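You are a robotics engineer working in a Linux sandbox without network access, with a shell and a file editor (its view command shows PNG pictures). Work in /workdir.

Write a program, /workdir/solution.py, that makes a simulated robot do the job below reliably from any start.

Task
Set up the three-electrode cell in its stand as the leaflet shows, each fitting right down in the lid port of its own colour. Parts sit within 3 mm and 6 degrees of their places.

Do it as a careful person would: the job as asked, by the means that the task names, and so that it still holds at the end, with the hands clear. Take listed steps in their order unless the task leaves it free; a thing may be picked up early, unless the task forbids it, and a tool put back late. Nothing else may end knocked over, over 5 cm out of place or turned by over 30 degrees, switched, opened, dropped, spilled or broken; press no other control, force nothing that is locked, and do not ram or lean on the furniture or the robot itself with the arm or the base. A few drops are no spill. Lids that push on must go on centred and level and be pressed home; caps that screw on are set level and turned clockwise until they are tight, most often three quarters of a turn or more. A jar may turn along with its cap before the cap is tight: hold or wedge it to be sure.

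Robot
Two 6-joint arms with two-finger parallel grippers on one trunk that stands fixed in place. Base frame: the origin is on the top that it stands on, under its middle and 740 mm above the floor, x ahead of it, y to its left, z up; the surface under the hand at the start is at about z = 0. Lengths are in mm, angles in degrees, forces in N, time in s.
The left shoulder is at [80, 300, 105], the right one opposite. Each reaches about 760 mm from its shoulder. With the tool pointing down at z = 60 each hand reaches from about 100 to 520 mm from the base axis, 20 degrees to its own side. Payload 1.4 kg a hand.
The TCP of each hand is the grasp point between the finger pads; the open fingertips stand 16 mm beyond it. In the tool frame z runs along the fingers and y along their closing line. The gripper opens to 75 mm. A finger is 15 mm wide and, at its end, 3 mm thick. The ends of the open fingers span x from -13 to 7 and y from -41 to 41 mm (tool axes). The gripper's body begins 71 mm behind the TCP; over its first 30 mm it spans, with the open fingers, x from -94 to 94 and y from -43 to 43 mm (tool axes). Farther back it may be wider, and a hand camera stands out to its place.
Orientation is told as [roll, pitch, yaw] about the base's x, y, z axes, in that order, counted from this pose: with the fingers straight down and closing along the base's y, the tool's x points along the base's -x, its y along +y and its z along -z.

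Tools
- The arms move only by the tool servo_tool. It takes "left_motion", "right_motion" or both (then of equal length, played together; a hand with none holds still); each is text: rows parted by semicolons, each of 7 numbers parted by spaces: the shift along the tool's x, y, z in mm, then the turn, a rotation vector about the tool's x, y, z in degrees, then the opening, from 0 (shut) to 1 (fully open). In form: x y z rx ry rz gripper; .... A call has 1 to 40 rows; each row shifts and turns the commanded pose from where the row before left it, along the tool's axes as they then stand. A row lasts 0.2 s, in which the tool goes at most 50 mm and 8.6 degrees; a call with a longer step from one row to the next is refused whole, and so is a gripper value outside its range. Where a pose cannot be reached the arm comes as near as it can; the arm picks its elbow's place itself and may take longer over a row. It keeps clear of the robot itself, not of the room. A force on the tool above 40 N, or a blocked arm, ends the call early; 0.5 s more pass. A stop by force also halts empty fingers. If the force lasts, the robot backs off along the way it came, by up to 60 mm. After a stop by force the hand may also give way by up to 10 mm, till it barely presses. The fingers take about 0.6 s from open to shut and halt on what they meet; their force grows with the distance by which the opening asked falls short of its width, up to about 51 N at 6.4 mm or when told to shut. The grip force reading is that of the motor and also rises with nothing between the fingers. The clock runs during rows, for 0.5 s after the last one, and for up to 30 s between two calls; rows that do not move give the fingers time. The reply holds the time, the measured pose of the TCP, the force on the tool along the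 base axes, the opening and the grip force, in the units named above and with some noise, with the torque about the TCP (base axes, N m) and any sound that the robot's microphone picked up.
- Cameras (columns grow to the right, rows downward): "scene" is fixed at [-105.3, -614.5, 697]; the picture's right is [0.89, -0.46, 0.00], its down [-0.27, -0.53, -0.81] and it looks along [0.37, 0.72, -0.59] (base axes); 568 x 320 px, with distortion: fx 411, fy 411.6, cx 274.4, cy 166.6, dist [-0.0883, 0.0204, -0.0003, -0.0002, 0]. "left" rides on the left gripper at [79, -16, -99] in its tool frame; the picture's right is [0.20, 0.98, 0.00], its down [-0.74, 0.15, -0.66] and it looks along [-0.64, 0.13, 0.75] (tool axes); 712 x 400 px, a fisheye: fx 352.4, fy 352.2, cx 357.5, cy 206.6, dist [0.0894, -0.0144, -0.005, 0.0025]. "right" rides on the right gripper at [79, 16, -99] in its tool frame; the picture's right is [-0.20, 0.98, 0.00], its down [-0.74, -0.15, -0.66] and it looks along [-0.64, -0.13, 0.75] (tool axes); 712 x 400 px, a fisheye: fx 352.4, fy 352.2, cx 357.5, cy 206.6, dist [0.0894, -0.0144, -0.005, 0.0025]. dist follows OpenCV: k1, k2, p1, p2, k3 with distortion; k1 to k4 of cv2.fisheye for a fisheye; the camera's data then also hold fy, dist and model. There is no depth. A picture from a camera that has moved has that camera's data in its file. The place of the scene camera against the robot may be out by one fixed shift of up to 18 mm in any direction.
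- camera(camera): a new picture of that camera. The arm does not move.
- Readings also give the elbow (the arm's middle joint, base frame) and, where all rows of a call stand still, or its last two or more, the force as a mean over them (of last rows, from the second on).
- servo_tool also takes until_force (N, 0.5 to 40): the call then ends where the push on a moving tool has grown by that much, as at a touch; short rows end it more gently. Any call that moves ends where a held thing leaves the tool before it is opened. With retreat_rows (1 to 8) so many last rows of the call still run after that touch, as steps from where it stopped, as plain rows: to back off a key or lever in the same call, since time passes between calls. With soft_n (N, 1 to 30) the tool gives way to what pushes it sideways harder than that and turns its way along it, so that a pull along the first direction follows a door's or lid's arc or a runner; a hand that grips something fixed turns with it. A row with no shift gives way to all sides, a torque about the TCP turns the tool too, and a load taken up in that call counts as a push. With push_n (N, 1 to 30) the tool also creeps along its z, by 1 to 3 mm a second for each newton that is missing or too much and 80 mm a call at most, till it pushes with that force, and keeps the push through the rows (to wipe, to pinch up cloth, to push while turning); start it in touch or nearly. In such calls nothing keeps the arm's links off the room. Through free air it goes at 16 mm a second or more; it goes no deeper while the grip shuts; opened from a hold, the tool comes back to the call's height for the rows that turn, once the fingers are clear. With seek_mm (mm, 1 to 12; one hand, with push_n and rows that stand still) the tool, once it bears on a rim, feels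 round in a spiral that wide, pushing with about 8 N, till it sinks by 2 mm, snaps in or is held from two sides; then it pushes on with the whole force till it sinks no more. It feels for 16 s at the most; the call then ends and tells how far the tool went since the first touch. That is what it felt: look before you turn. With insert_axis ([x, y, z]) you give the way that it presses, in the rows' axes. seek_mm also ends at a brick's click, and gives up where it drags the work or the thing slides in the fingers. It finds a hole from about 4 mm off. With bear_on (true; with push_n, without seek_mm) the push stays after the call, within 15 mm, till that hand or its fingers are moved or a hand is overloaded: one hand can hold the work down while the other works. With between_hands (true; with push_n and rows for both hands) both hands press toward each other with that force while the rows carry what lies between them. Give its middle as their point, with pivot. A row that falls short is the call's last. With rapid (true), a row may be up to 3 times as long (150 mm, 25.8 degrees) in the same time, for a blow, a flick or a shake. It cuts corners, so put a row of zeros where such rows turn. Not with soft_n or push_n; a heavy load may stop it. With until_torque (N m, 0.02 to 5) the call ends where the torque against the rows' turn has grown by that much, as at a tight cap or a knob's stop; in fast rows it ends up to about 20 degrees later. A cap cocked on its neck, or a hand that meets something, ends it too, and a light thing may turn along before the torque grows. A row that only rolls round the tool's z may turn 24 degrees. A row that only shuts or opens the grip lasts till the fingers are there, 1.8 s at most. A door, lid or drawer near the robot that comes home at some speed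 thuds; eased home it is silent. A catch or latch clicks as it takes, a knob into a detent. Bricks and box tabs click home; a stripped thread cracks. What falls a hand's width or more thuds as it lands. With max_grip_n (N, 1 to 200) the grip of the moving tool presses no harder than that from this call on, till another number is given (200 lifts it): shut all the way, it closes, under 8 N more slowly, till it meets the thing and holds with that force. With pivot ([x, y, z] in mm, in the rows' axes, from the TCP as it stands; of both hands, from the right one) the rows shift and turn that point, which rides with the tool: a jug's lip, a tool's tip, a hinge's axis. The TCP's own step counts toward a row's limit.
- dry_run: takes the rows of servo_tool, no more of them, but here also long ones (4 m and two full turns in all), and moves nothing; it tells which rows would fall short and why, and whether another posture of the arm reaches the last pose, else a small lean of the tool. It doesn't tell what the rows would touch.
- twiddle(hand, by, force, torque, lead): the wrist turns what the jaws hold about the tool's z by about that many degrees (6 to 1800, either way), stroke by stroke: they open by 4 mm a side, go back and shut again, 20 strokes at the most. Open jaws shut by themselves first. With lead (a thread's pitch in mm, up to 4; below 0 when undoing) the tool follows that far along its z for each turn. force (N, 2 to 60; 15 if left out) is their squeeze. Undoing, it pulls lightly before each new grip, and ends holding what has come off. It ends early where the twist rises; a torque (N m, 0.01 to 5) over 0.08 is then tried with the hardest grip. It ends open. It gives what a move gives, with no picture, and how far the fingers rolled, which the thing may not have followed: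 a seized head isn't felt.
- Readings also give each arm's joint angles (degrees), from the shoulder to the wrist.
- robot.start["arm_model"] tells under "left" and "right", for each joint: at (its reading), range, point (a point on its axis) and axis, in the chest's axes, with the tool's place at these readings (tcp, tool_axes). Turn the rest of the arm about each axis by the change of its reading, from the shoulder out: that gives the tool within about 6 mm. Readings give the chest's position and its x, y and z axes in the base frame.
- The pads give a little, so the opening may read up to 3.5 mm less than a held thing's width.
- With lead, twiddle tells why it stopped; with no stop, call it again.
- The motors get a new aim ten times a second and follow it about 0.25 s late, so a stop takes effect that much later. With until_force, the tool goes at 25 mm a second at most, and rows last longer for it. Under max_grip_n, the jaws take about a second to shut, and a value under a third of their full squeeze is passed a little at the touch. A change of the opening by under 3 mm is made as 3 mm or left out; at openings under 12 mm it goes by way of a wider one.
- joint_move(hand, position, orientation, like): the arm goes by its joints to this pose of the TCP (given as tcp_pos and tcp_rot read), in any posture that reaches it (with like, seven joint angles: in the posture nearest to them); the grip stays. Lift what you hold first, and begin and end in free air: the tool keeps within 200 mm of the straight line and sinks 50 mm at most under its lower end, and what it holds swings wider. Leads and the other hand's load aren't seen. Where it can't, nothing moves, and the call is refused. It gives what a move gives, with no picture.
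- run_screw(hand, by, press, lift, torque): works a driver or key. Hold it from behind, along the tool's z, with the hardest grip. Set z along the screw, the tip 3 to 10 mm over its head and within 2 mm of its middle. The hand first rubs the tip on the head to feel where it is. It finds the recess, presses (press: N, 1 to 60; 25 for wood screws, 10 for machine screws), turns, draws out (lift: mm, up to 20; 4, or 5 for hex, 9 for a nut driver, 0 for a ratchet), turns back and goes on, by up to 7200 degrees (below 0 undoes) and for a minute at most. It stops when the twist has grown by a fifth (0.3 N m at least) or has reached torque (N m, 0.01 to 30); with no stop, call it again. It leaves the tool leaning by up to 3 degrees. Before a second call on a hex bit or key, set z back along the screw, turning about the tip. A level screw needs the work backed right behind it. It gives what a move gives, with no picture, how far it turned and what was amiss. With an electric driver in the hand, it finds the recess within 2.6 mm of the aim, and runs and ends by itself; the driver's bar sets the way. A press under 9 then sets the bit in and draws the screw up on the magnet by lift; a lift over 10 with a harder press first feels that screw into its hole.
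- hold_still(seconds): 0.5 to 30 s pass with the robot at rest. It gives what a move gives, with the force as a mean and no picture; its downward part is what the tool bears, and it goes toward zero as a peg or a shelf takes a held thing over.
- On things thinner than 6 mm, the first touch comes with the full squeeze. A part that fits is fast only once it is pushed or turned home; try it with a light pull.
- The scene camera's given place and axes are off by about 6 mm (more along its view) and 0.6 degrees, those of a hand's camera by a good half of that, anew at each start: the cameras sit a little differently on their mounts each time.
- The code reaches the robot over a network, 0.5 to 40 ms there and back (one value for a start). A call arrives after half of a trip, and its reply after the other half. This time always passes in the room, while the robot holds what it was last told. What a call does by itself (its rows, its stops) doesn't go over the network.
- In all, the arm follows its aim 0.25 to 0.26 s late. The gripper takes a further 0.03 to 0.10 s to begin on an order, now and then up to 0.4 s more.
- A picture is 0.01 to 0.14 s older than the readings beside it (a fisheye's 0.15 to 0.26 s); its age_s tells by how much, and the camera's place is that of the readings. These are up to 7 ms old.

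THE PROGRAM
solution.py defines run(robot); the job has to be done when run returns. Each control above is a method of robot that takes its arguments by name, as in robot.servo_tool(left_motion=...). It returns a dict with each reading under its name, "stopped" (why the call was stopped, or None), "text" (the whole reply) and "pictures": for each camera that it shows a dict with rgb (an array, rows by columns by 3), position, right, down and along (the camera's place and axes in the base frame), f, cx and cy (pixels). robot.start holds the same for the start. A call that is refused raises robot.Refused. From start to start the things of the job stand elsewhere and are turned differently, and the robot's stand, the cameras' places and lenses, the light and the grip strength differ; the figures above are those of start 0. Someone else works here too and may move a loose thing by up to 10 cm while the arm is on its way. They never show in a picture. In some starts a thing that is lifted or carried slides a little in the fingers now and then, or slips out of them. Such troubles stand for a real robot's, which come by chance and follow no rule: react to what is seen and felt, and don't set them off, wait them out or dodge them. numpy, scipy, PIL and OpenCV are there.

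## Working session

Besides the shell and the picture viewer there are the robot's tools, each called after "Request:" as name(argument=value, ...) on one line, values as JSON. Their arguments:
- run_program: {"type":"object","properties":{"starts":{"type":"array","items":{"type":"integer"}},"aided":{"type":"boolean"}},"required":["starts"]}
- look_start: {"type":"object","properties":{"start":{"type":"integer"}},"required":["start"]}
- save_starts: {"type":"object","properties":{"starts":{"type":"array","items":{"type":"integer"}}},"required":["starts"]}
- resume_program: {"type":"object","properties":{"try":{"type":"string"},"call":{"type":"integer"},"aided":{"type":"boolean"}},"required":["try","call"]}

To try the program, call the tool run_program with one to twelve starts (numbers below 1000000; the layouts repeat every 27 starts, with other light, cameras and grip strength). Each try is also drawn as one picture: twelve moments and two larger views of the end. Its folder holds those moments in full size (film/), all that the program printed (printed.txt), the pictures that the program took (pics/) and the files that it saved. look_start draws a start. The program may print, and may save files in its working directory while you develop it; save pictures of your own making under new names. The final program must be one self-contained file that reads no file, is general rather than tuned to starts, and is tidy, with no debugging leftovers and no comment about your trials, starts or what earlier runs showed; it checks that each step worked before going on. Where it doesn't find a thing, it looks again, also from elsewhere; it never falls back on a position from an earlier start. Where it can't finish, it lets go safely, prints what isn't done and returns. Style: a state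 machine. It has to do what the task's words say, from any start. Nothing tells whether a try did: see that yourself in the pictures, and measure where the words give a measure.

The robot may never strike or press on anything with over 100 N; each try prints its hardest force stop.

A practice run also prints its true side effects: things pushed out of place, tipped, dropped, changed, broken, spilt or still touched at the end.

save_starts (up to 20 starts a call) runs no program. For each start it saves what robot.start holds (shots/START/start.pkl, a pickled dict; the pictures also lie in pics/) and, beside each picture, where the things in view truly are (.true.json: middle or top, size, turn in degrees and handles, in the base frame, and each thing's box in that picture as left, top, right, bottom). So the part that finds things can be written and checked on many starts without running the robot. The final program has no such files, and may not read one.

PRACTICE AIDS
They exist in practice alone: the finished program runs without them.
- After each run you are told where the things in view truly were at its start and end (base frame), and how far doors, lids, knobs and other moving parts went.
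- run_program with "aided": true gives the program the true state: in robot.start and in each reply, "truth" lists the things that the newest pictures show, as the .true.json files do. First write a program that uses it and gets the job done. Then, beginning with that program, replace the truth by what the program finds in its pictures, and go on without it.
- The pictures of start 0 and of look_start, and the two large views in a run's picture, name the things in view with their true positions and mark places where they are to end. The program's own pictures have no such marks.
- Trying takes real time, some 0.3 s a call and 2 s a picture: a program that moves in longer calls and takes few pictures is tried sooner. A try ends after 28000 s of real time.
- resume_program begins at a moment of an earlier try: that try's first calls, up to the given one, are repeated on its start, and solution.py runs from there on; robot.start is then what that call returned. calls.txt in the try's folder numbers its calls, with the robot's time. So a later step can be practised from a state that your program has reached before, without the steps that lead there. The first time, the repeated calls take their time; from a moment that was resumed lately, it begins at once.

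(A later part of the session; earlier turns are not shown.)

Request:
run_program(starts=[5023,5025,5017,5021,5004,5007,5010,5013,5027,5030])

```text
start 5023: the program ran to its end; ended at 610 s after 258 calls; force stops 0; side effects: none; picture: runs/042_start5023/film.png
truly, at the start (base frame, mm): cell stand middle [353.0, 225.0, 18.0], turned 118.0 degrees; glass cell middle [501.0, 261.0, 35.0], turned -131.0 degrees; cell lid middle [511.0, 386.0, 10.0], turned 138.0 degrees; port stopper middle [217.0, 51.0, 77.0], turned -152.0 degrees; gas tube middle [146.0, 14.0, 66.0], turned -152.0 degrees; counter electrode middle [288.0, 88.0, 73.0], turned -152.0 degrees; reference electrode middle [181.0, 32.0, 80.0], turned -152.0 degrees; working electrode middle [252.0, 70.0, 87.0], turned -152.0 degrees; cap middle [283.0, -368.0, 129.0], turned -125.0 degrees; lab bottle middle [283.0, -368.0, 68.0], turned -125.0 degrees; conical flask middle [198.0, -453.0, 73.0], turned -135.0 degrees; leaflet middle [614.0, 62.0, 133.0], turned -149.0 degrees; electrode holder middle [217.0, 51.0, 39.0], turned -152.0 degrees
truly, at the end (base frame, mm): cell stand middle [353.0, 225.0, 18.0], turned 118.0 degrees; glass cell middle [354.0, 225.0, 50.0], turned -123.0 degrees; cell lid middle [354.0, 225.0, 85.0], turned 119.0 degrees; port stopper middle [369.0, 234.0, 94.0], turned -17.0 degrees; gas tube middle [338.0, 217.0, 83.0], turned -117.0 degrees; counter electrode middle [363.0, 210.0, 90.0], turned -95.0 degrees; reference electrode middle [346.0, 240.0, 97.0], turned -97.0 degrees; working electrode middle [354.0, 225.0, 104.0], turned -156.0 degrees; cap middle [283.0, -368.0, 129.0], turned -125.0 degrees; lab bottle middle [283.0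, -368.0, 68.0], turned -125.0 degrees; conical flask middle [198.0, -453.0, 73.0], turned -135.0 degrees; electrode holder middle [217.0, 51.0, 39.0], turned -152.0 degrees
Setback: the red did not go in.
The cell is set up.

start 5025: the program ran to its end; ended at 584 s after 152 calls; force stops 0; side effects: none; picture: runs/042_start5025/film.png
truly, at the start (base frame, mm): cell stand middle [285.0, 345.0, 18.0], turned 163.0 degrees; glass cell middle [410.0, 265.0, 35.0], turned -128.0 degrees; cell lid middle [456.0, 440.0, 10.0], turned -57.0 degrees; counter electrode middle [222.0, 216.0, 73.0], turned -142.0 degrees; reference electrode middle [127.0, 142.0, 80.0], turned -142.0 degrees; working electrode middle [190.0, 191.0, 87.0], turned -142.0 degrees; cap middle [283.0, -368.0, 129.0], turned -125.0 degrees; lab bottle middle [283.0, -368.0, 68.0], turned -125.0 degrees; leaflet middle [563.0, 140.0, 133.0], turned -131.0 degrees; electrode holder middle [159.0, 166.0, 39.0], turned -142.0 degrees; conical flask middle [198.0, -453.0, 73.0], turned -135.0 degrees
truly, at the end (base frame, mm): cell stand middle [285.0, 345.0, 18.0], turned 163.0 degrees; glass cell middle [289.0, 346.0, 57.0], turned -120.0 degrees; cell lid middle [456.0, 440.0, 10.0], turned -57.0 degrees; port stopper middle [159.0, 166.0, 77.0], turned -142.0 degrees; gas tube middle [96.0, 117.0, 66.0], turned -142.0 degrees; counter electrode middle [222.0, 216.0, 73.0], turned -142.0 degrees; reference electrode middle [127.0, 142.0, 80.0], turned -142.0 degrees; working electrode middle [190.0, 191.0, 87.0], turned -142.0 degrees; cap middle [283.0, -368.0, 129.0], turned -125.0 degrees; lab bottle middle [283.0, -368.0, 68.0], turned -125.0 degrees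; conical flask middle [198.0, -453.0, 73.0], turned -135.0 degrees; electrode holder middle [159.0, 166.0, 39.0], turned -142.0 degrees; leaflet middle [563.0, 140.0, 133.0], turned -131.0 degrees
Setback: the cell does not sit right.
Setback: the cell is not where it was.
Setback: the cell is not to be found.
Setback: the cell is not to be found.
Setback: the cell is not to be found.
Not done: cell, lid, black, yellow, red, blue, green.

start 5017: the program ran to its end; ended at 586 s after 232 calls; force stops 0; side effects: none; picture: runs/042_start5017/film.png
truly, at the start (base frame, mm): cell stand middle [313.0, 234.0, 18.0], turned -145.0 degrees; glass cell middle [554.0, 248.0, 35.0], turned -27.0 degrees; cell lid middle [499.0, 337.0, 10.0], turned 105.0 degrees; port stopper middle [339.0, 81.0, 77.0], turned -130.0 degrees; gas tube middle [287.0, 20.0, 66.0], turned -130.0 degrees; counter electrode middle [390.0, 142.0, 73.0], turned -130.0 degrees; reference electrode middle [313.0, 50.0, 80.0], turned -130.0 degrees; working electrode middle [364.0, 111.0, 87.0], turned -130.0 degrees; cap middle [283.0, -368.0, 129.0], turned -125.0 degrees; lab bottle middle [283.0, -368.0, 68.0], turned -125.0 degrees; electrode holder middle [339.0, 81.0, 39.0], turned -130.0 degrees; leaflet middle [564.0, 20.0, 133.0], turned -137.0 degrees; conical flask middle [198.0, -453.0, 73.0], turned -135.0 degrees
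truly, at the end (base frame, mm): cell stand middle [313.0, 234.0, 18.0], turned -145.0 degrees; glass cell middle [313.0, 234.0, 50.0], turned -51.0 degrees; cell lid middle [314.0, 234.0, 85.0], turned -145.0 degrees; port stopper middle [304.0, 249.0, 94.0], turned -17.0 degrees; gas tube middle [323.0, 220.0, 83.0], turned -117.0 degrees; counter electrode middle [328.0, 244.0, 90.0], turned -76.0 degrees; reference electrode middle [299.0, 224.0, 97.0], turned -105.0 degrees; working electrode middle [314.0, 234.0, 104.0], turned -97.0 degrees; cap middle [283.0, -368.0, 129.0], turned -125.0 degrees; lab bottle middle [283.0, -368.0, 68.0], turned -125.0 degrees; conical flask middle [198.0, -453.0, 73.0], turned -135.0 degrees; electrode holder middle [339.0, 81.0, 39.0], turned -130.0 degrees
Setback: the yellow did not go in.
The cell is set up.

start 5021: the program ran to its end; ended at 557 s after 226 calls; force stops 0; side effects: none; picture: runs/042_start5021/film.png
truly, at the start (base frame, mm): cell stand middle [333.0, 274.0, 18.0], turned -62.0 degrees; glass cell middle [483.0, 372.0, 35.0], turned -45.0 degrees; cell lid middle [433.0, 492.0, 10.0], turned 56.0 degrees; port stopper middle [183.0, 79.0, 77.0], turned -132.0 degrees; gas tube middle [129.0, 20.0, 66.0], turned -132.0 degrees; counter electrode middle [236.0, 138.0, 73.0], turned -132.0 degrees; reference electrode middle [156.0, 50.0, 80.0], turned -132.0 degrees; working electrode middle [210.0, 109.0, 87.0], turned -132.0 degrees; cap middle [319.0, -332.0, 129.0], turned -126.0 degrees; lab bottle middle [319.0, -332.0, 68.0], turned -126.0 degrees; conical flask middle [233.0, -417.0, 73.0], turned -135.0 degrees; leaflet middle [648.0, 110.0, 133.0], turned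 -120.0 degrees; electrode holder middle [183.0, 79.0, 39.0], turned -132.0 degrees
truly, at the end (base frame, mm): cell stand middle [333.0, 274.0, 18.0], turned -62.0 degrees; glass cell middle [334.0, 274.0, 50.0], turned -52.0 degrees; cell lid middle [334.0, 274.0, 85.0], turned -63.0 degrees; port stopper middle [319.0, 266.0, 94.0], turned -18.0 degrees; gas tube middle [350.0, 283.0, 83.0], turned -18.0 degrees; counter electrode middle [327.0, 290.0, 90.0], turned -86.0 degrees; reference electrode middle [342.0, 259.0, 97.0], turned -71.0 degrees; working electrode middle [334.0, 275.0, 104.0], turned -105.0 degrees; cap middle [319.0, -332.0, 129.0], turned -126.0 degrees; conical flask middle [233.0, -417.0, 73.0], turned -135.0 degrees; lab bottle middle [319.0, -332.0, 68.0], turned -126.0 degrees; electrode holder middle [183.0, 79.0, 39.0], turned -132.0 degrees; notebook middle [-7.0, -658.0, 7.0], turned -51.0 degrees
The cell is set up.

start 5004: the program ran to its end; ended at 507 s after 227 calls; force stops 0; side effects: none; picture: runs/042_start5004/film.png
truly, at the start (base frame, mm): cell stand middle [236.0, 209.0, 18.0], turned -27.0 degrees; glass cell middle [171.0, 343.0, 35.0], turned 77.0 degrees; cell lid middle [195.0, 533.0, 10.0], turned 35.0 degrees; port stopper middle [186.0, -30.0, 77.0], turned -59.0 degrees; gas tube middle [227.0, -98.0, 66.0], turned -59.0 degrees; counter electrode middle [144.0, 38.0, 73.0], turned -59.0 degrees; reference electrode middle [206.0, -64.0, 80.0], turned -59.0 degrees; working electrode middle [165.0, 4.0, 87.0], turned -59.0 degrees; leaflet middle [601.0, 108.0, 133.0], turned -110.0 degrees; lab bottle middle [660.0, -260.0, 68.0], turned -80.0 degrees; conical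 flask middle [660.0, -380.0, 73.0], turned -90.0 degrees; electrode holder middle [186.0, -30.0, 39.0], turned -59.0 degrees
truly, at the end (base frame, mm): cell stand middle [236.0, 209.0, 18.0], turned -27.0 degrees; glass cell middle [236.0, 208.0, 50.0], turned -12.0 degrees; cell lid middle [236.0, 208.0, 85.0], turned -28.0 degrees; port stopper middle [229.0, 192.0, 94.0], turned -40.0 degrees; gas tube middle [245.0, 223.0, 83.0], turned -32.0 degrees; counter electrode middle [221.0, 216.0, 90.0], turned 1.0 degrees; reference electrode middle [252.0, 200.0, 97.0], turned -17.0 degrees; working electrode middle [237.0, 207.0, 104.0], turned -15.0 degrees; electrode holder middle [186.0, -30.0, 39.0], turned -59.0 degrees; cap middle [660.0, -260.0, 129.0], turned -80.0 degrees
Setback: the cell is not where it was.
The cell is set up.

start 5007: the program ran to its end; ended at 585 s after 242 calls; force stops 0; side effects: none; picture: runs/042_start5007/film.png
truly, at the start (base frame, mm): cell stand middle [284.0, -316.0, 18.0], turned 19.0 degrees; glass cell middle [280.0, -172.0, 35.0], turned 152.0 degrees; cell lid middle [178.0, -59.0, 10.0], turned -80.0 degrees; port stopper middle [292.0, -552.0, 77.0], turned -73.0 degrees; gas tube middle [315.0, -628.0, 66.0], turned -73.0 degrees; counter electrode middle [269.0, -475.0, 73.0], turned -73.0 degrees; reference electrode middle [304.0, -591.0, 80.0], turned -70.0 degrees; working electrode middle [281.0, -514.0, 87.0], turned -73.0 degrees; electrode holder middle [292.0, -552.0, 39.0], turned -73.0 degrees; box of nitrile gloves middle [660.0, 200.0, 33.0], turned -86.0 degrees
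truly, at the end (base frame, mm): cell stand middle [284.0, -316.0, 18.0], turned 19.0 degrees; glass cell middle [285.0, -317.0, 50.0], turned 109.0 degrees; cell lid middle [285.0, -316.0, 85.0], turned 19.0 degrees; port stopper middle [291.0, -333.0, 94.0], turned 1.0 degrees; gas tube middle [280.0, -300.0, 83.0], turned 10.0 degrees; counter electrode middle [269.0, -322.0, 90.0], turned -58.0 degrees; reference electrode middle [302.0, -311.0, 97.0], turned -23.0 degrees; working electrode middle [286.0, -316.0, 104.0], turned -9.0 degrees; electrode holder middle [292.0, -552.0, 39.0], turned -73.0 degrees; leaflet middle [592.0, -392.0, 133.0], turned -100.0 degrees
The cell is set up.

start 5010: the program ran to its end; ended at 577 s after 257 calls; force stops 0; side effects: none; picture: runs/042_start5010/film.png
truly, at the start (base frame, mm): cell stand middle [201.0, 155.0, 18.0], turned 81.0 degrees; glass cell middle [296.0, 309.0, 35.0], turned 119.0 degrees; cell lid middle [273.0, 414.0, 10.0], turned 169.0 degrees; port stopper middle [174.0, -115.0, 77.0], turned -77.0 degrees; gas tube middle [192.0, -193.0, 66.0], turned -77.0 degrees; counter electrode middle [155.0, -38.0, 73.0], turned -77.0 degrees; reference electrode middle [183.0, -154.0, 80.0], turned -77.0 degrees; working electrode middle [164.0, -77.0, 87.0], turned -77.0 degrees; leaflet middle [520.0, 207.0, 133.0], turned -84.0 degrees; cap middle [610.0, -310.0, 129.0], turned -80.0 degrees; lab bottle middle [610.0, -310.0, 68.0], turned -80.0 degrees; conical flask middle [610.0, -430.0, 73.0], turned -90.0 degrees; electrode holder middle [174.0, -115.0, 39.0], turned -77.0 degrees; box of nitrile gloves middle [610.0, 650.0, 33.0], turned -86.0 degrees
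truly, at the end (base frame, mm): cell stand middle [201.0, 155.0, 18.0], turned 81.0 degrees; glass cell middle [201.0, 156.0, 50.0], turned 78.0 degrees; cell lid middle [201.0, 156.0, 85.0], turned 81.0 degrees; port stopper middle [218.0, 153.0, 94.0], turned -47.0 degrees; gas tube middle [184.0, 159.0, 83.0], turned -83.0 degrees; counter electrode middle [198.0, 139.0, 90.0], turned -56.0 degrees; reference electrode middle [204.0, 173.0, 97.0], turned -37.0 degrees; working electrode middle [201.0, 156.0, 104.0], turned -91.0 degrees; electrode holder middle [174.0, -115.0, 39.0], turned -77.0 degrees; leaflet middle [520.0, 207.0, 133.0], turned -84.0 degrees; cap middle [610.0, -310.0, 129.0], turned -80.0 degrees; conical flask middle [610.0, -430.0, 73.0], turned -90.0 degrees; lab bottle middle [610.0, -310.0, 68.0], turned -80.0 degrees
Setback: the green did not go in.
The cell is set up.

start 5013: the program ran to its end; ended at 512 s after 213 calls; force stops 0; side effects: none; picture: runs/042_start5013/film.png
truly, at the start (base frame, mm): cell stand middle [234.0, -291.0, 18.0], turned 174.0 degrees; glass cell middle [341.0, -166.0, 35.0], turned -8.0 degrees; cell lid middle [229.0, -108.0, 10.0], turned 123.0 degrees; gas tube middle [223.0, -613.0, 66.0], turned -111.0 degrees; counter electrode middle [280.0, -464.0, 73.0], turned -111.0 degrees; reference electrode middle [237.0, -576.0, 80.0], turned -111.0 degrees; working electrode middle [266.0, -501.0, 87.0], turned -111.0 degrees; leaflet middle [569.0, -203.0, 133.0], turned -72.0 degrees; box of nitrile gloves middle [660.0, 200.0, 33.0], turned -86.0 degrees; electrode holder middle [251.0, -538.0, 39.0], turned -111.0 degrees
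truly, at the end (base frame, mm): cell stand middle [234.0, -291.0, 18.0], turned 174.0 degrees; glass cell middle [234.0, -291.0, 50.0], turned -68.0 degrees; cell lid middle [234.0, -292.0, 85.0], turned 173.0 degrees; port stopper middle [236.0, -275.0, 94.0], turned 13.0 degrees; gas tube middle [232.0, -309.0, 83.0], turned 5.0 degrees; counter electrode middle [252.0, -294.0, 90.0], turned -18.0 degrees; reference electrode middle [217.0, -290.0, 97.0], turned -52.0 degrees; working electrode middle [234.0, -292.0, 104.0], turned -75.0 degrees; electrode holder middle [251.0, -538.0, 39.0], turned -111.0 degrees; leaflet middle [569.0, -203.0, 133.0], turned -72.0 degrees
The cell is set up.

start 5027: the program ran to its end; ended at 578 s after 243 calls; force stops 0; side effects: none; picture: runs/042_start5027/film.png
truly, at the start (base frame, mm): cell stand middle [263.0, -325.0, 18.0], turned 22.0 degrees; glass cell middle [367.0, -134.0, 35.0], turned 5.0 degrees; cell lid middle [241.0, -48.0, 10.0], turned 8.0 degrees; port stopper middle [244.0, -572.0, 77.0], turned -111.0 degrees; gas tube middle [216.0, -647.0, 66.0], turned -111.0 degrees; counter electrode middle [272.0, -497.0, 73.0], turned -111.0 degrees; reference electrode middle [230.0, -609.0, 80.0], turned -111.0 degrees; working electrode middle [258.0, -534.0, 87.0], turned -111.0 degrees; leaflet middle [573.0, -243.0, 133.0], turned -79.0 degrees; box of nitrile gloves middle [660.0, 200.0, 33.0], turned -86.0 degrees; electrode holder middle [244.0, -572.0, 39.0], turned -111.0 degrees
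truly, at the end (base frame, mm): cell stand middle [263.0, -325.0, 18.0], turned 22.0 degrees; glass cell middle [264.0, -325.0, 50.0], turned -39.0 degrees; cell lid middle [264.0, -325.0, 85.0], turned 23.0 degrees; port stopper middle [271.0, -341.0, 94.0], turned -6.0 degrees; gas tube middle [257.0, -309.0, 83.0], turned -101.0 degrees; counter electrode middle [249.0, -332.0, 90.0], turned -73.0 degrees; reference electrode middle [281.0, -318.0, 97.0], turned -62.0 degrees; working electrode middle [264.0, -325.0, 104.0], turned -33.0 degrees; electrode holder middle [244.0, -572.0, 39.0], turned -111.0 degrees; leaflet middle [573.0, -243.0, 133.0], turned -79.0 degrees
Setback: the lid is not where it was.
The cell is set up.

start 5030: the program ran to its end; ended at 485 s after 207 calls; force stops 0; side effects: none; picture: runs/042_start5030/film.png
truly, at the start (base frame, mm): cell stand middle [253.0, -212.0, 18.0], turned 144.0 degrees; glass cell middle [413.0, -270.0, 35.0], turned -48.0 degrees; cell lid middle [170.0, -62.0, 10.0], turned -178.0 degrees; port stopper middle [181.0, -468.0, 77.0], turned -91.0 degrees; gas tube middle [180.0, -548.0, 66.0], turned -91.0 degrees; counter electrode middle [182.0, -388.0, 73.0], turned -91.0 degrees; reference electrode middle [181.0, -508.0, 80.0], turned -91.0 degrees; working electrode middle [182.0, -428.0, 87.0], turned -91.0 degrees; leaflet middle [587.0, -379.0, 133.0], turned -93.0 degrees; box of nitrile gloves middle [660.0, 200.0, 33.0], turned -86.0 degrees; electrode holder middle [181.0, -468.0, 39.0], turned -91.0 degrees
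truly, at the end (base frame, mm): cell stand middle [253.0, -212.0, 18.0], turned 144.0 degrees; glass cell middle [253.0, -212.0, 50.0], turned -31.0 degrees; cell lid middle [253.0, -212.0, 85.0], turned 144.0 degrees; port stopper middle [264.0, -198.0, 94.0], turned 37.0 degrees; gas tube middle [243.0, -227.0, 83.0], turned 34.0 degrees; counter electrode middle [267.0, -223.0, 90.0], turned -8.0 degrees; reference electrode middle [239.0, -202.0, 97.0], turned -3.0 degrees; working electrode middle [254.0, -212.0, 104.0], turned -52.0 degrees; electrode holder middle [181.0, -468.0, 39.0], turned -91.0 degrees; leaflet middle [587.0, -379.0, 133.0], turned -93.0 degrees
The cell is set up.
```

```bash
cd /workdir; cp solution.py /tmp/final_042.py; rm -rf /tmp/src_042; cp -r src /tmp/src_042; ls runs/042_start5025 runs/042_start5025/pics | head -100; cut -c1-170 runs/042_start5025/calls.txt | head -80
```

```text
runs/042_start5025:
calls.txt
film
film.png
pics
printed.txt
solution.py

runs/042_start5025/pics:
000_left.json
000_left.png
000_right.json
000_right.png
000_scene.json
000_scene.png
005_left.json
005_left.png
008_right.json
008_right.png
010_left.json
010_left.png
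013_left.json
013_left.png
020_left.json
020_left.png
023_right.json
023_right.png
025_right.json
025_right.png
026_left.json
026_left.png
030_right.json
030_right.png
034_right.json
034_right.png
037_right.json
037_right.png
041_right.json
041_right.png
044_right.json
044_right.png
048_right.json
048_right.png
052_left.json
052_left.png
053_right.json
053_right.png
055_right.json
055_right.png
058_right.json
058_right.png
064_left.json
064_left.png
066_left.json
066_left.png
072_left.json
072_left.png
077_left.json
077_left.png
080_left.json
080_left.png
083_left.json
083_left.png
086_left.json
086_left.png
089_left.json
089_left.png
092_left.json
092_left.png
095_left.json
095_left.png
098_left.json
098_left.png
100_left.json
100_left.png
103_left.json
103_left.png
105_right.json
105_right.png
108_left.json
108_left.png
110_left.json
110_left.png
113_left.json
113_left.png
117_right.json
117_right.png
119_left.json
119_left.png
122_right.json
122_right.png
124_left.json
124_left.png
127_left.json
127_left.png
129_left.json
129_left.png
132_right.json
132_right.png
134_left.json
1 4.5 s servo_tool
2 8.6 s servo_tool
3 11.6 s servo_tool
4 11.6 s camera
5 16.9 s servo_tool
6 16.9 s camera
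7 21.5 s servo_tool
8 21.5 s camera
9 24.4 s servo_tool
10 24.5 s camera
11 28.3 s servo_tool
12 31.5 s servo_tool
13 35.0 s servo_tool
14 38.3 s servo_tool
15 38.3 s camera
16 48.1 s servo_tool
17 48.1 s camera
18 52.0 s servo_tool
19 52.0 s camera
20 52.9 s camera
21 56.0 s servo_tool
22 59.0 s servo_tool
23 59.0 s camera
24 62.0 s servo_tool
25 65.3 s servo_tool
26 65.3 s camera
27 68.2 s servo_tool
28 68.3 s camera
29 70.8 s servo_tool
30 73.3 s servo_tool
31 73.4 s camera
32 75.7 s servo_tool
33 78.2 s servo_tool
34 78.3 s camera
35 80.8 s servo_tool
36 83.3 s servo_tool
37 83.4 s camera
38 85.4 s servo_tool
39 88.7 s servo_tool
40 88.7 s camera
41 89.1 s camera
42 92.7 s servo_tool
43 92.7 s camera
44 96.3 s servo_tool
45 96.3 s camera
46 98.1 s servo_tool
47 100.7 s servo_tool
48 109.2 s servo_tool
49 112.2 s servo_tool
50 112.2 s camera
51 114.3 s servo_tool
52 114.3 s camera
53 116.2 s servo_tool
54 118.8 s servo_tool
55 123.2 s servo_tool
56 123.3 s camera
57 128.6 s servo_tool
58 131.1 s servo_tool
59 137.9 s servo_tool
60 137.9 s camera
61 147.1 s servo_tool
62 147.1 s camera
63 155.8 s servo_tool
64 155.8 s camera
65 165.1 s servo_tool
66 165.1 s camera
67 175.1 s servo_tool
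68 175.2 s camera
69 187.0 s servo_tool
70 187.0 s camera
71 198.8 s servo_tool
72 198.8 s camera
73 213.6 s servo_tool
74 213.7 s camera
75 221.3 s servo_tool
76 221.4 s camera
77 240.5 s servo_tool
78 240.5 s camera
79 247.5 s servo_tool
80 247.5 s camera
```

View /workdir/runs/042_start5025/film.png

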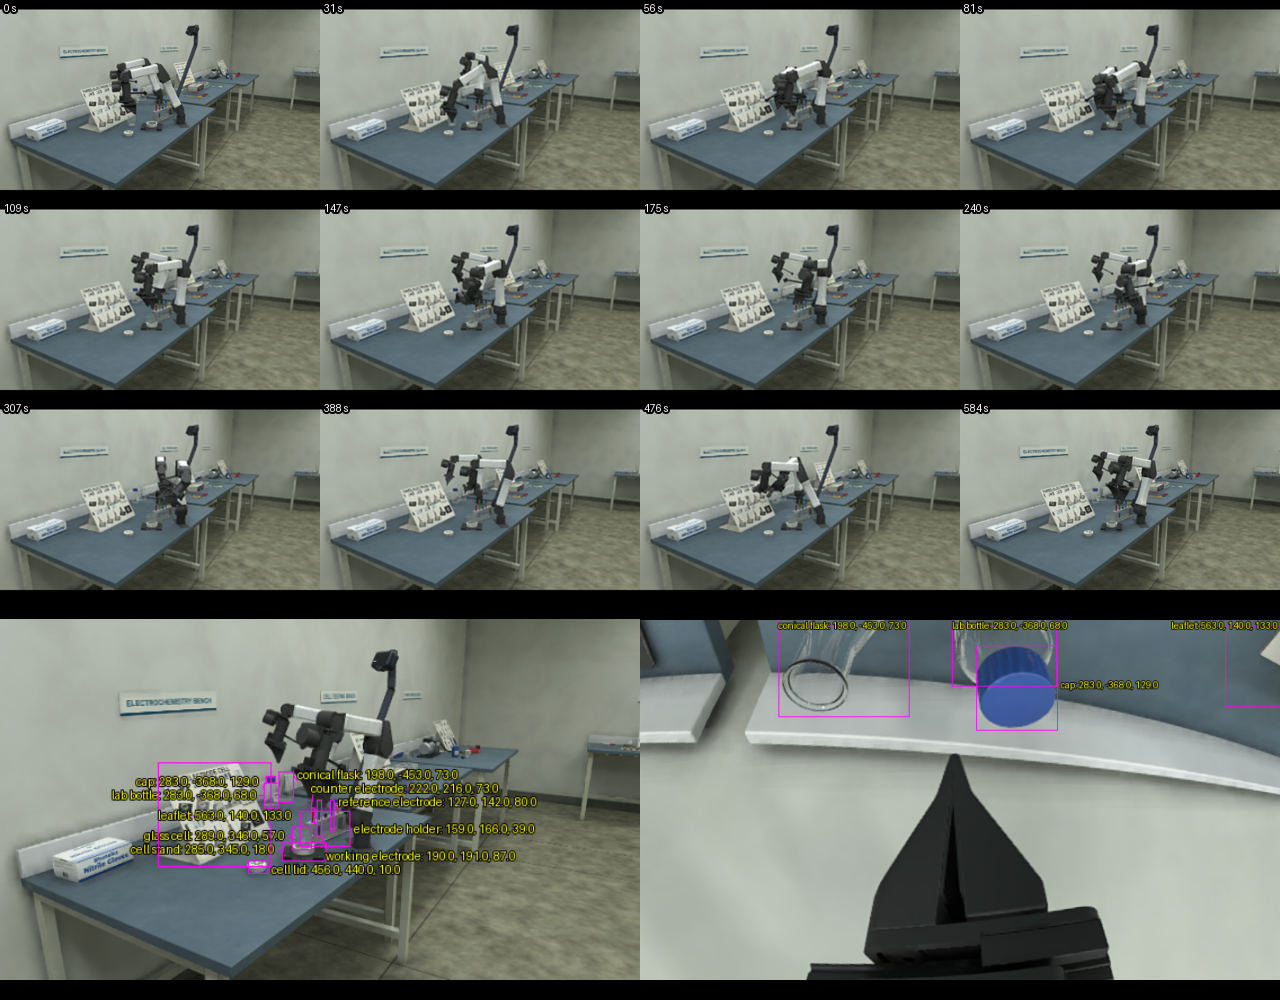

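```bash
cd /workdir; cat src/80_job.py
```

```text
# ---------------------------------------------------------------- the job

OVERHEAD = 190  # The height from which a hand first looks down on a part.
HOVER = 4  # How far over its seat the tip of a part is centred.
PATIENCE = 12  # After so many setbacks with one part, the job is given up.


def note(*words): #DEV
    print(*words) #DEV


class Job:
    """The state machine. Each state is a method that returns the next one; Trouble leads to recover."""

    def __init__(self, robot):
        left, right = self.arms = Arm(robot, "left"), Arm(robot, "right")
        left.other, right.other = right, left
        self.model = Model(self.arms)
        self.things = self.model.things
        self.eyes = Eyes(robot, self.model)
        self.plan = Planner(robot, self.model, self.eyes)
        self.places = {name: (self.things[part.parent], part.seat) for name, part in PARTS.items()}
        self.slots = {name: (self.things["rack"], shift([x, 0, RACK_TOP])) for name, x in SLOTS.items()}
        for name, slot in self.slots.items():
            self.model.put(self.things[name], *slot, IN_HOLE)
        self.todo, self.setbacks, self.inspections = list(PARTS), 0, 0
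        self.name = self.origin = self.goal = self.arm = self.hold = self.height = self.rise = self.twist = None

    def run(self, state):
        while state:
            note("--", state.__name__, self.name) #DEV
            try:
                state = state() if self.setbacks < PATIENCE + 8 else self.finish()
            except (Trouble, ValueError) as trouble:
                print("Setback: %s." % trouble)
                self.setbacks += 1
                state = self.recover
        print("Not done: %s." % ", ".join(self.todo) if self.todo else "The cell is set up.")

    # ---- helpers

    @property
    def thing(self):
        return self.things[self.name]

    @property
    def part(self):
        return PARTS[self.name]

    @property
    def parking(self):
        """Whether the part is on its way to somewhere else than its place."""
        return self.goal is not self.places[self.name]

    def parking_place(self):
        """The part's slot in the rack, or else a free spot on the table."""
        return self.slots.get(self.name) or (None, self.plan.free_spot(self.name, self.place(self.name)))

    def goals(self):
        """Where to take the part, best first: to its place, to a parking place or, if it lies on its side, to where it
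        lies so that it can be stood up."""
        W, places = self.model.pose(self.thing), [self.places[self.name], self.parking_place()]
        yield from places[:1] if self.thing.parent is self.things["rack"] else places
        for yaw in range(0, 360, 30) if lying(W) and self.thing.parent is None else ():
            spot = self.plan.free_spot(self.name, self.place(self.name))
            spot = spot @ turn(2, yaw * RAD) @ shift(W[:3, 3] * [-1, -1, 0]) @ W
            if any(self.plan.grip(self.name, spot, *place) for place in places):
                yield None, spot

    def place(self, name):
        """The pose in which a part belongs at the end."""
        parent, local = self.places[name]
        return self.model.pose(parent) @ local

    def seat(self, name, x=None):
        """The pose that a part is bound for: its place or, for the present part, its goal."""
        parent, local = self.goal if name == self.name else self.places[name]
        return self.model.pose(parent, x) @ local

    def lid_astray(self):
        """How far the lid is shifted (x, y) and turned from its place over the stand, and that place."""
        place = self.model.pose(self.things["stand"]) @ PARTS["cell"].seat @ self.places["lid"][1]
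        M = inv(place) @ self.model.pose(self.things["lid"])
        return M[:2, 3], yaw_of(M), place

    def in_hand(self):
        """The part's pose in the tool frame."""
        return inv(self.arm.hand()) @ self.model.pose(self.thing)

    def offset(self, name):
        """Where a part's tip is from where it belongs, in the axes of its seat, and the covariance of that."""
        def tip(x):
            M = inv(self.seat(name, x)) @ self.model.pose(self.things[name], x)
            return shift(apply(M, [tip_of(name)])[..., 0, :] - tip_of(name))

        M, spread = self.model.expect(tip)
        return M[:3, 3], spread[:3, :3]

    def lean(self, name):
        """By how many degrees a part leans in its seat."""
        return lean_of(inv(self.seat(name)) @ self.model.pose(self.things[name])) / RAD

    def travel(self, arm, q, level=None):
        """Takes an arm to a posture by a free way, first clearing the other arm out of it if need be."""
        if arm.spare(q) < 0:
            raise Trouble("the %s arm cannot reach there" % arm.side)
        if not self.model.children(arm.other):
            path = self.plan.room(arm, others=[]).route(arm.q, q, level)
            self.give_way(arm.other, path[::max(1, len(path) // 6)][::-1], q)
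        path = self.plan.room(arm).route(arm.q, q, level)
        arm.follow(path, 200 if level is None else 120)

    def give_way(self, arm, *postures):
        """Moves an idle arm aside if it is near the other arm in one of these postures."""
        room = self.plan.room(arm, others=np.vstack(postures))
        if room.apart(arm.q[None])[0] < 35:
            rests = np.array([self.rest(arm, side * RAD) for side in (0, 25, 50, 75)])
            goal = rests[np.argmax(np.minimum(room.clearance(rests), 25) + np.minimum(room.apart(rests), 60))]
            arm.follow(self.plan.room(arm).route(arm.q, goal), 200)

    @staticmethod
    def rest(arm, outward, radius=200, tilt=20):
        """A folded posture high over the table, turned outward from straight ahead."""
        yaw = -arm.mirror * outward
        return arm.ik(hand_pose(arm.base + [radius * np.cos(yaw), radius * np.sin(yaw), 215], yaw, tilt * RAD))

    def visit(self, arm, postures):
        """Takes an arm to the first of the postures that it has a free way to."""
        for q in postures:
            with suppress(Trouble):
                return arm.follow(self.plan.room(arm).route(arm.q, q), 200)

    def nearness(self):
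        """How near each place of the table is to the things found so far, for the rest is likeliest to be there."""
        found = [self.model.pose(self.things[name])[:3, 3] for name in FOUND if self.things[name].placed()]
        return 1 / (1 + (norm(self.eyes.spots[:, None] - found).min(1) / 280) ** 4) if found else 1

    def search(self, names):
        """Looks over the table from ever new places until the named things are found."""
        for _ in range(14):
            missing = [name for name in names if self.things[name].lost]
            blind = [arm for arm in self.arms if not self.eyes.oriented(arm)]
            if not missing and not blind:
                return
            weights = sum(self.eyes.unseen[name] for name in missing or ["stand"]) * self.nearness()
            arms = [arm for arm in self.arms if not self.model.children(arm)]
            if blind and not self.things["stand"].lost:
                arms = blind[:1]
                weights = 1.0 * (norm(self.eyes.spots - self.model.pose(self.things["stand"])[:3, 3]) < 90)
            fallen = any(self.things[name].fell for name in missing)
            options = {arm: self.plan.overviews(arm, weights, fallen) for arm in arms}
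            arm = max(arms, key=lambda a: options[a][0][0] if options[a] else -1)
            self.visit(arm, [q for _, q in options[arm]])
            self.eyes.look(arm)
        missing = [name for name in names if self.things[name].lost]
        if missing:
            self.setbacks += 3
            raise Trouble("the %s is not to be found" % " and the ".join(missing))

    def lose(self, thing):
        """Marks a thing on the table as gone from its place, so that it is sought, first of all near there."""
        thing.lost = True
        self.eyes.unseen[thing.name] = 1 / (1 + (norm(self.eyes.spots - self.model.pose(thing)[:3, 3]) / 120) ** 4)
        raise Trouble("the %s is not where it was" % thing.name)

    def examine(self, arm, points):
        """Has an arm look at some points from close by."""
        self.visit(arm, self.plan.closeups(arm, [arm.other.q] * 2, points, np.eye(3), None))
        return self.eyes.look(arm)

    def watch(self, postures, again=False):
        """Has the idle arm look at the part and its seat from where that tells most, keeping clear of the working
        arm in the postures. With again, it looks from where it is."""
        watcher, seat = self.arm.other, self.seat(self.name)
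        if not again:
            mouth = tip_of(self.name) + [0, 0, self.part.depth]
            middle = inv(self.part.seat)[:2, 3]
            points = apply(seat, np.vstack([mouth + np.outer([4, 10, 20, self.part.depth + 8], UP),
                                            circle(22 if self.name in PORTS else 38, mouth[2] + 1, 6, middle)]))
            if self.name == "lid" and not self.parking:
                points = np.vstack([points, apply(self.seat("cell"), circle(45, 10, 4))])
            R = seat[:3, :3]
            spread = np.linalg.inv(np.linalg.inv(R @ self.offset(self.name)[1] @ R.T) + np.eye(3) / 2 ** 2)
            self.visit(watcher, self.plan.closeups(watcher, postures, points, spread, self.thing))
        return self.eyes.look(watcher)

    def over_seat(self, height, steer=False):
        """The tool's pose that holds the part upright and so high above its seat. With steer, a fitting that is in
        its port takes the lid back to its place, going a little beyond for the play between them."""
        seat = self.seat(self.name)
        if steer and self.name in PORTS and not self.parking:
            moved, turned, place = self.lid_astray()
            place = place @ upright(*np.clip(-moved / 3, -0.4, 0.4), 0, np.clip(-turned / 2, -1.5 * RAD, 1.5 * RAD))
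            seat[:2, 3] = (place @ self.part.seat)[:2, 3]
        return seat @ shift(height * np.round(seat[2, :3])) @ self.twist @ inv(self.in_hand())

    def column(self):
        """The working arm's postures high over the seat, just over it and in it."""
        return self.arm.solve(np.array([self.over_seat(height) for height in (self.rise, self.part.depth, 0)]))

    def run_in(self, beyond=0):
        """A stroke that ends with the part's tip just over its seat, or goes on so far."""
        tip = apply(self.in_hand(), [tip_of(self.name)])[0]
        self.arm.stroke(self.over_seat(self.part.depth + HOVER), tip, -UP, beyond)

    def disturb(self):
        """Allows for the play of the cell and of the parts in their seats, after one of them was touched."""
        for name, play in dict(cell=doubt(0.4, 0.4, 0, 0.3, 0.3, 0), lid=doubt(0.3, 0.3, 0.05, 0.2, 0.2, 2)).items():
            if name not in self.todo:
                self.model.loosen(self.things[name], play)
        for name in self.model.children(self.things["lid"]):
            self.model.loosen(self.things[name], doubt(0.15, 0.15, 0, 0.7, 0.7, 0))

    def raise_hand(self, arm, least):
        """Takes a hand straight up by at least so much, and on until it is clear, as far as the arm reaches."""
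        heights = np.arange(least % 5, 150, 5)
        poses = shift(np.outer(heights, UP)) @ arm.hand()
        postures = arm.solve(poses)
        reachable = np.minimum.accumulate(arm.spare(postures)) > min(arm.spare(arm.q), 1) - 0.5
        clear = self.plan.room(arm, others=[]).clearance(postures)
        merit = np.minimum(heights - least, 0) + np.minimum(clear, 12) - heights / 1000
        if reachable.any():
            arm.slide(poses[np.argmax(merit[reachable])], 45)

    def sink_hand(self, arm):
        """Takes a hand straight down until it or its load is about to touch something."""
        poses = shift(np.outer(np.arange(0, 300, 3), -UP)) @ arm.hand()
        free = self.plan.room(arm).clearance(arm.solve(poses)) > 0
        arm.slide(poses[max(np.argmin(free) - 1, 0)], 30, free=False)

    def read_label(self):
        """Finds out which long side of the stand has the label, and so which way round the lid goes."""
        stand = self.model.pose(self.things["stand"])[:3, 3]
        for arm in sorted(self.arms, key=lambda arm: norm(arm.base - stand)) * 3:
            if abs(self.eyes.label) < 1.8:
                self.visit(arm, [*self.plan.label_views(arm), self.rest(arm, 25 * RAD)])
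                self.eyes.look(arm)
        note("label", self.eyes.label) #DEV
        self.places["lid"] = self.things["cell"], PARTS["lid"].seat @ turn(2, np.pi * (self.eyes.label < 0))

    def close_in(self, axis):
        """Slides the jaws round the part along an axis, centres them and shuts them."""
        arm = self.arm
        grip = self.model.pose(self.thing) @ inv(self.hold)
        point = apply(self.hold, [(0, 0, self.height)])
        arm.slide(grip, 45)
        for attempt in range(5):
            miss = apply(inv(arm.hand()) @ grip, point)[0] - point[0]
            note("grip miss", miss.round(1)) #DEV
            if abs(miss[1]) < (0.9 if self.name in PORTS else 1.5) and norm(miss) < 2.2 + 0.4 * attempt:
                break
            if attempt and norm(miss) > 9:
                raise Trouble("something is in the way of the jaws")
            arm.stroke(grip, point[0], axis)
        hold = self.in_hand()
        arm.grip(0, self.part.force)
        note("width", arm.width, arm.reply[arm.side + "_grasp_force"]) #DEV
        if not self.holding():
            raise Trouble("the jaws did not shut on the %s" % self.name)
        self.take_hold(hold)

    def take_hold(self, hold):
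        """Supposes that the jaws have centred the part, which had the pose hold in them, and set it square."""
        centre = shift([0, 0, self.height])
        askew = unsmall(hold @ inv(self.hold))
        hold = hold @ centre
        hold[1, 3], hold[:3, :3] = 0, (turn(1, askew[4]) @ self.hold)[:3, :3]
        pivot = shift(hold[:3, 3])
        hold = hold @ inv(centre)
        spread = spread_about(inv(hold) @ pivot, np.array([1.2, 0.25, 1.2, 0.5, 1.2, 0.5])) + doubt(0, 0, 0, 0, 0, 2)
        self.model.put(self.thing, self.arm, hold, spread)

    def set_down(self):
        """Supposes that the part rests on its seat, or somewhat higher, until pictures tell."""
        parent, local = self.goal
        self.thing.fell = lying(local) or self.name == "lid" and parent is None
        if parent is None:
            pose = local @ self.twist if self.name == "lid" else local
            self.model.put(self.thing, None, pose, resting(local, NUDGED))
        else:
            self.model.put(self.thing, parent, local, doubt(0.5, 0.5, 3, 0.7, 0.7, 4 * (self.name == "lid")))

    def sits(self, name):
        """Whether a part is right down in its seat and, where that is its business, the lid is not turned."""
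        offset = self.offset(name)[0]
        note("sits", name, offset.round(2), "lean %.1f lid %.1f" % (self.lean(name), self.lid_astray()[1] / RAD), self.lid_astray()[0].round(1)) #DEV
        turned = name in ("lid", "blue") and abs(self.lid_astray()[1]) >= 4.5 * RAD
        return offset[2] < 2 and self.lean(name) < 4 and not turned

    def holding(self):
        """Whether the jaws stand as wide as the part."""
        return abs(self.arm.width - self.part.width + 1) < 4

    def check_hold(self):
        if not self.holding():
            raise Trouble("the %s slipped out of the jaws" % self.name)

    # ---- states

    def survey(self):
        """Folds both arms up and finds the stand, the parts and the leaflet."""
        for arm in self.arms:
            arm.opening = 0
            outward = -arm.mirror * arm.q[0]
            arm.follow(np.vstack([np.linspace(arm.q, self.rest(arm, outward, 300), 20),
                                  np.linspace(self.rest(arm, outward, 300), self.rest(arm, outward), 20)]), 150)
        for outward in (-40, 10, -15, -65):
            for arm in self.arms:
                missing = any(self.things[name].lost for name in FOUND) or not self.eyes.oriented(arm)
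                if self.eyes.leaflet_score < 0.82 or missing and outward in (-40, 10):
                    self.visit(arm, [self.rest(arm, outward * RAD, 190, 16)])
                    self.eyes.look(arm)
        self.search(FOUND)
        return self.choose

    def choose(self):
        """Takes up the next part and decides how to grip it. If no grip gets it to its place, it is parked first."""
        if not self.todo:
            return self.inspect
        if self.setbacks >= PATIENCE:
            return self.finish
        self.name = self.todo[0]
        self.search({"stand", self.thing.root().name})
        if self.name == "lid":
            self.read_label()
        for self.goal in self.goals():
            grip = self.plan.grip(self.name, self.model.pose(self.thing), *self.goal)
            if grip:
                break
        else:
            self.setbacks += 3
            raise Trouble("no hand can carry the %s to its place" % self.name)
        self.setbacks += self.parking
        self.arm, self.hold, self.height, self.rise = grip
        note(self.arm.side, "tilt %.0f rise %.0f" % (180 - lean_of(self.hold) / RAD, self.rise)) #DEV
        return self.approach

    def approach(self):
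        """Brings the open hand up to the part, checking from above and from close by that it is still there."""
        arm, was, seen = self.arm, self.model.pose(self.thing), {}
        arm.opening = self.part.openings[0] / OPEN
        low = stand_off(self.name)
        high = OVERHEAD - (was @ inv(self.hold))[2, 3]
        for lifts in np.arange(high, low + 25, -15), [low]:
            grip = self.model.pose(self.thing) @ inv(self.hold)
            postures = arm.solve(shift(np.outer(lifts, UP)) @ grip)
            postures = postures[arm.spare(postures) > 1]
            if len(postures):
                self.give_way(arm.other, arm.solve(np.array([grip, shift([0, 0, self.rise]) @ grip])))
                self.travel(arm, postures[0])
                seen = self.eyes.look(arm)
                moved = unsmall(inv(was) @ self.model.pose(self.thing)) / UNITS
                if norm(moved[:3]) > 12 or (self.name != "cell" and abs(moved[5]) > 8):
                    self.setbacks += 1
                    return self.choose
        self.plan.tried.append(arm.hand())
        if seen.get(self.name):
            return self.grasp
        if self.thing.parent is None or not seen.get(self.thing.root().name):
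            self.lose(self.thing.root())
        self.setbacks += 1
        return self.retrieve

    def grasp(self):
        """Takes the part from above, and notes where it came from."""
        under = self.thing.parent
        self.origin = under, inv(self.model.pose(under)) @ self.model.pose(self.thing)
        self.close_in(-UP)
        if under:
            self.model.loosen(under.root(), doubt(0.7, 0.7, 0, 0, 0, 0.4))
        return self.lift

    def lift(self):
        """Draws the part straight up and checks that it came along."""
        self.arm.slide(shift([0, 0, self.rise]) @ self.arm.hand(), 40)
        self.check_hold()
        return self.offer if self.name == "lid" and lying(self.model.pose(self.thing)) else self.carry

    def offer(self):
        """Holds the lid, which lay upside down, out to the other hand. That comes up to it and looks at it."""
        lid, taker = self.thing, self.arm.other
        posture, hold = self.plan.handover(self.arm)
        self.travel(self.arm, posture)
        self.check_hold()
        taker.opening = 1
        self.travel(taker, taker.solve(self.model.pose(lid) @ shift(BACK_OFF * UP) @ inv(hold)))
        self.eyes.look(taker)
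        was = self.model.pose(lid)
        self.eyes.turn_to_colours(lid)
        self.hold = hold @ inv(was) @ self.model.pose(lid)
        taker.slide(was @ shift(BACK_OFF / 2 * UP) @ inv(hold), 45)
        if not self.eyes.look(taker).get("lid"):
            raise Trouble("the lid does not show in the jaws")
        return self.take_over

    def take_over(self):
        """The other hand takes the lid, to park it the right way up. Whichever hand does not hold it then backs off."""
        self.arm, self.height = self.arm.other, self.part.grips[0][0]
        try:
            self.close_in(-self.model.pose(self.thing)[:3, 2])
            self.goal = self.origin = self.parking_place()
        finally:
            self.arm, idle = self.thing.parent, self.thing.parent.other
            idle.grip(OPEN)
            idle.slide(idle.hand() @ shift(-BACK_OFF * UP), 45)
        return self.carry

    def carry(self):
        """Brings the part over its seat and checks there that both are as thought. If it cannot be set down there as it
        is held, it goes to a parking place or back to where it came from."""
        arm = self.arm
        if not self.parking:
            self.search(["stand"])
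        for self.goal in self.goal, self.parking_place(), self.origin:
            self.plan.open_up(self.model.pose(self.thing)[:3, 3], self.seat(self.name)[:3, 3])
            self.twist, self.rise = self.plan.setting(arm, self.name, self.seat(self.name), self.goal[0])
            if self.twist is not None:
                break
            self.setbacks += 1
        else:
            self.sink_hand(arm)
            return self.retrieve
        was, column = self.seat(self.name), self.column()
        self.give_way(arm.other, column)
        self.travel(arm, column[0], arm.hand())
        self.check_hold()
        self.model.loosen(self.thing, self.model.slack(self.thing) / 10)
        seen = self.eyes.look(arm)
        seen.update({name: True for name, shown in self.watch(column).items() if shown})
        if not (self.parking or seen.get("stand") or seen.get(self.part.parent)):
            self.lose(self.things["stand"])
        if norm((self.seat(self.name) - was)[:3, 3]) > 12:
            self.setbacks += 1
            return self.carry
        if not (self.parking or seen.get(self.name)):
            raise Trouble("the %s does not show in the jaws" % self.name)
        return self.align if self.goal[0] else self.lower

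    def align(self):
        """Lowers the part to just over its seat and centres it there, seen from two sides."""
        arm, leeway = self.arm, 1.3 if self.name == "cell" else 1
        arm.slide(self.over_seat(self.part.depth + HOVER + 3), 40)
        self.watch(None, again=True)
        mouth = apply(self.seat(self.name), [tip_of(self.name) + self.part.depth * UP])
        if self.plan.lens(arm).shows(self.model.eye(arm), mouth, 5, 480)[0]:
            self.eyes.look(arm)
        for _ in range(2):
            spread = self.offset(self.name)[1]
            note("offset", self.offset(self.name)[0].round(2), np.sqrt(np.diag(spread)).round(2), "lean %.1f" % self.lean(self.name)) #DEV
            if spread[0, 0] + spread[1, 1] < (0.5 * leeway) ** 2:
                break
            self.watch(self.column())
        for _ in range(3):
            for _ in range(3):
                self.run_in()
                note("   stroke", self.offset(self.name)[0].round(2), "lean %.1f" % self.lean(self.name)) #DEV
                offset = self.offset(self.name)[0]
                if norm(offset[:2]) < 0.8 * leeway or offset[2] < self.part.depth - 2:
                    break
            self.watch(None, again=True)
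            offset = self.offset(self.name)[0]
            note("offset", offset.round(2), "lean %.1f" % self.lean(self.name)) #DEV
            if offset[2] < self.part.depth - 2.5 and norm(offset[:2]) < 2:
                return self.lower
            if norm(offset[:2]) < 1.1 * leeway and self.lean(self.name) < 2:
                break
        return self.enter

    def enter(self):
        """Runs the part into the mouth of its seat and checks that it has gone in."""
        self.run_in(HOVER + 7.4)
        note("entered", self.offset(self.name)[0].round(2), self.arm.force) #DEV
        self.model.loosen(self.thing, self.model.slack(self.thing) / 4)
        self.disturb()
        self.watch(None, again=True)
        offset = self.offset(self.name)[0]
        note("seen", offset.round(2), "lean %.1f" % self.lean(self.name)) #DEV
        if offset[2] > self.part.depth - 3 or not self.holding():
            raise Trouble("the %s did not go in" % self.name)
        return self.lower

    def lower(self):
        """Lowers the part all the way, and again if it stays high or has left the lid out of place."""
        for attempt in range(4):
            if attempt or self.offset(self.name)[0][2] > 20:
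                self.arm.slide(self.over_seat(min(12, self.part.depth - 4), True), 30, free=False)
                note("down", self.offset(self.name)[0].round(2), self.arm.force) #DEV
            self.arm.slide(self.over_seat(-min(attempt, 2), True), 25, free=False)
            note("down", self.offset(self.name)[0].round(2), self.arm.force) #DEV
            self.disturb()
            self.watch(None, again=True)
            moved, turned, _ = self.lid_astray()
            astray = norm(moved) > 1.4 if self.name == "green" else self.name != "cell" and abs(turned) > 2.6 * RAD
            note("seen", self.offset(self.name)[0].round(2), "lean %.1f lid %.1f" % (self.lean(self.name), turned / RAD), moved.round(1)) #DEV
            if self.offset(self.name)[0][2] < 2.5 and (self.parking or not astray):
                break
        return self.release

    def release(self):
        """Opens the jaws and draws the hand straight up."""
        self.arm.grip(self.part.openings[1])
        self.set_down()
        self.raise_hand(self.arm, stand_off(self.name))
        self.disturb()
        return self.choose if self.parking else self.check

    def check(self):
        """Looks whether the part sits right down in its seat, and if it seems not to, again from elsewhere."""
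        seen = self.eyes.look(self.arm).get(self.name)
        for attempt in range(3):
            if attempt:
                self.set_down()
            seen = self.watch([self.arm.q] * 2, again=not attempt).get(self.name) or seen and not attempt
            if seen and self.sits(self.name):
                self.todo.remove(self.name)
                self.setbacks, self.plan.tried = 0, []
                return self.choose
        raise Trouble("the %s does not sit right" % self.name)

    def inspect(self):
        """Looks over the finished cell, from several sides if need be. Fittings that are amiss are put in once more."""
        self.inspections += 1
        amiss = list(PARTS)[1:]
        for arm in self.arms * 2:
            if amiss:
                for name in amiss:
                    self.model.loosen(self.things[name], doubt(0, 0, 1.5, 0, 0, 0))
                seen = self.examine(arm, apply(self.seat("lid"), circle(22, LID_TOP, 6)))
                amiss = [name for name in amiss if seen.get(name) is False or not self.sits(name)]
        note("amiss", amiss) #DEV
        self.todo = amiss
        return self.choose if amiss and "lid" not in amiss and self.inspections < 2 else self.finish

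    def recover(self):
        """Gets the hand clear after a setback and goes back to the step that makes up for it."""
        if self.arm is None:
            return self.survey if self.setbacks < PATIENCE / 2 else self.finish
        if self.thing.parent is not self.arm:
            self.arm.grip(max(self.arm.width, self.part.openings[1]))
            self.raise_hand(self.arm, 25)
            return self.choose
        if not self.holding():
            return self.retrieve
        if not self.parking and (self.setbacks % 5 == 0 or self.setbacks >= PATIENCE):
            self.goal = self.parking_place()
        self.raise_hand(self.arm, 15)
        return self.carry

    def retrieve(self):
        """Looks for a missing part in its slot and at its seat. If it is at neither, it is sought on the table."""
        arm, thing = self.arm, self.thing
        below = upright(*self.model.pose(thing)[:2, 3], 0, 0)
        self.model.put(thing, None, below, NUDGED)
        thing.lost = True
        with suppress(Trouble):
            arm.grip(self.part.openings[0])
            self.raise_hand(arm, 25)
        for self.goal in filter(None, (self.slots.get(self.name), self.places[self.name])):
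            for watcher in arm, arm.other:
                self.set_down()
                points = apply(self.seat(self.name), circle(8, self.part.grips[0][0], 4))
                seen = self.examine(watcher, points).get(self.name)
                if seen:
                    return self.choose if self.parking else self.check
                if self.eyes.find_perched(self.eyes.view, thing):
                    return self.choose
                if seen is False:
                    break
        self.model.put(thing, None, below, NUDGED)
        thing.fell = True
        self.lose(thing)

    def finish(self):
        """Puts down what is still held and folds both arms up, clear of everything."""
        for arm in self.arms:
            if self.model.children(arm):
                with suppress(Trouble, ValueError):
                    self.sink_hand(arm)
                with suppress(Trouble, ValueError):
                    arm.grip(self.part.openings[0])
                    self.thing.lost = True
                    self.raise_hand(arm, stand_off(self.name))
            with suppress(Trouble, ValueError):
                self.visit(arm, [self.rest(arm, side * RAD) for side in (25, 0, 50)])


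def run(robot):
    job = Job(robot)
    job.run(job.survey)
```

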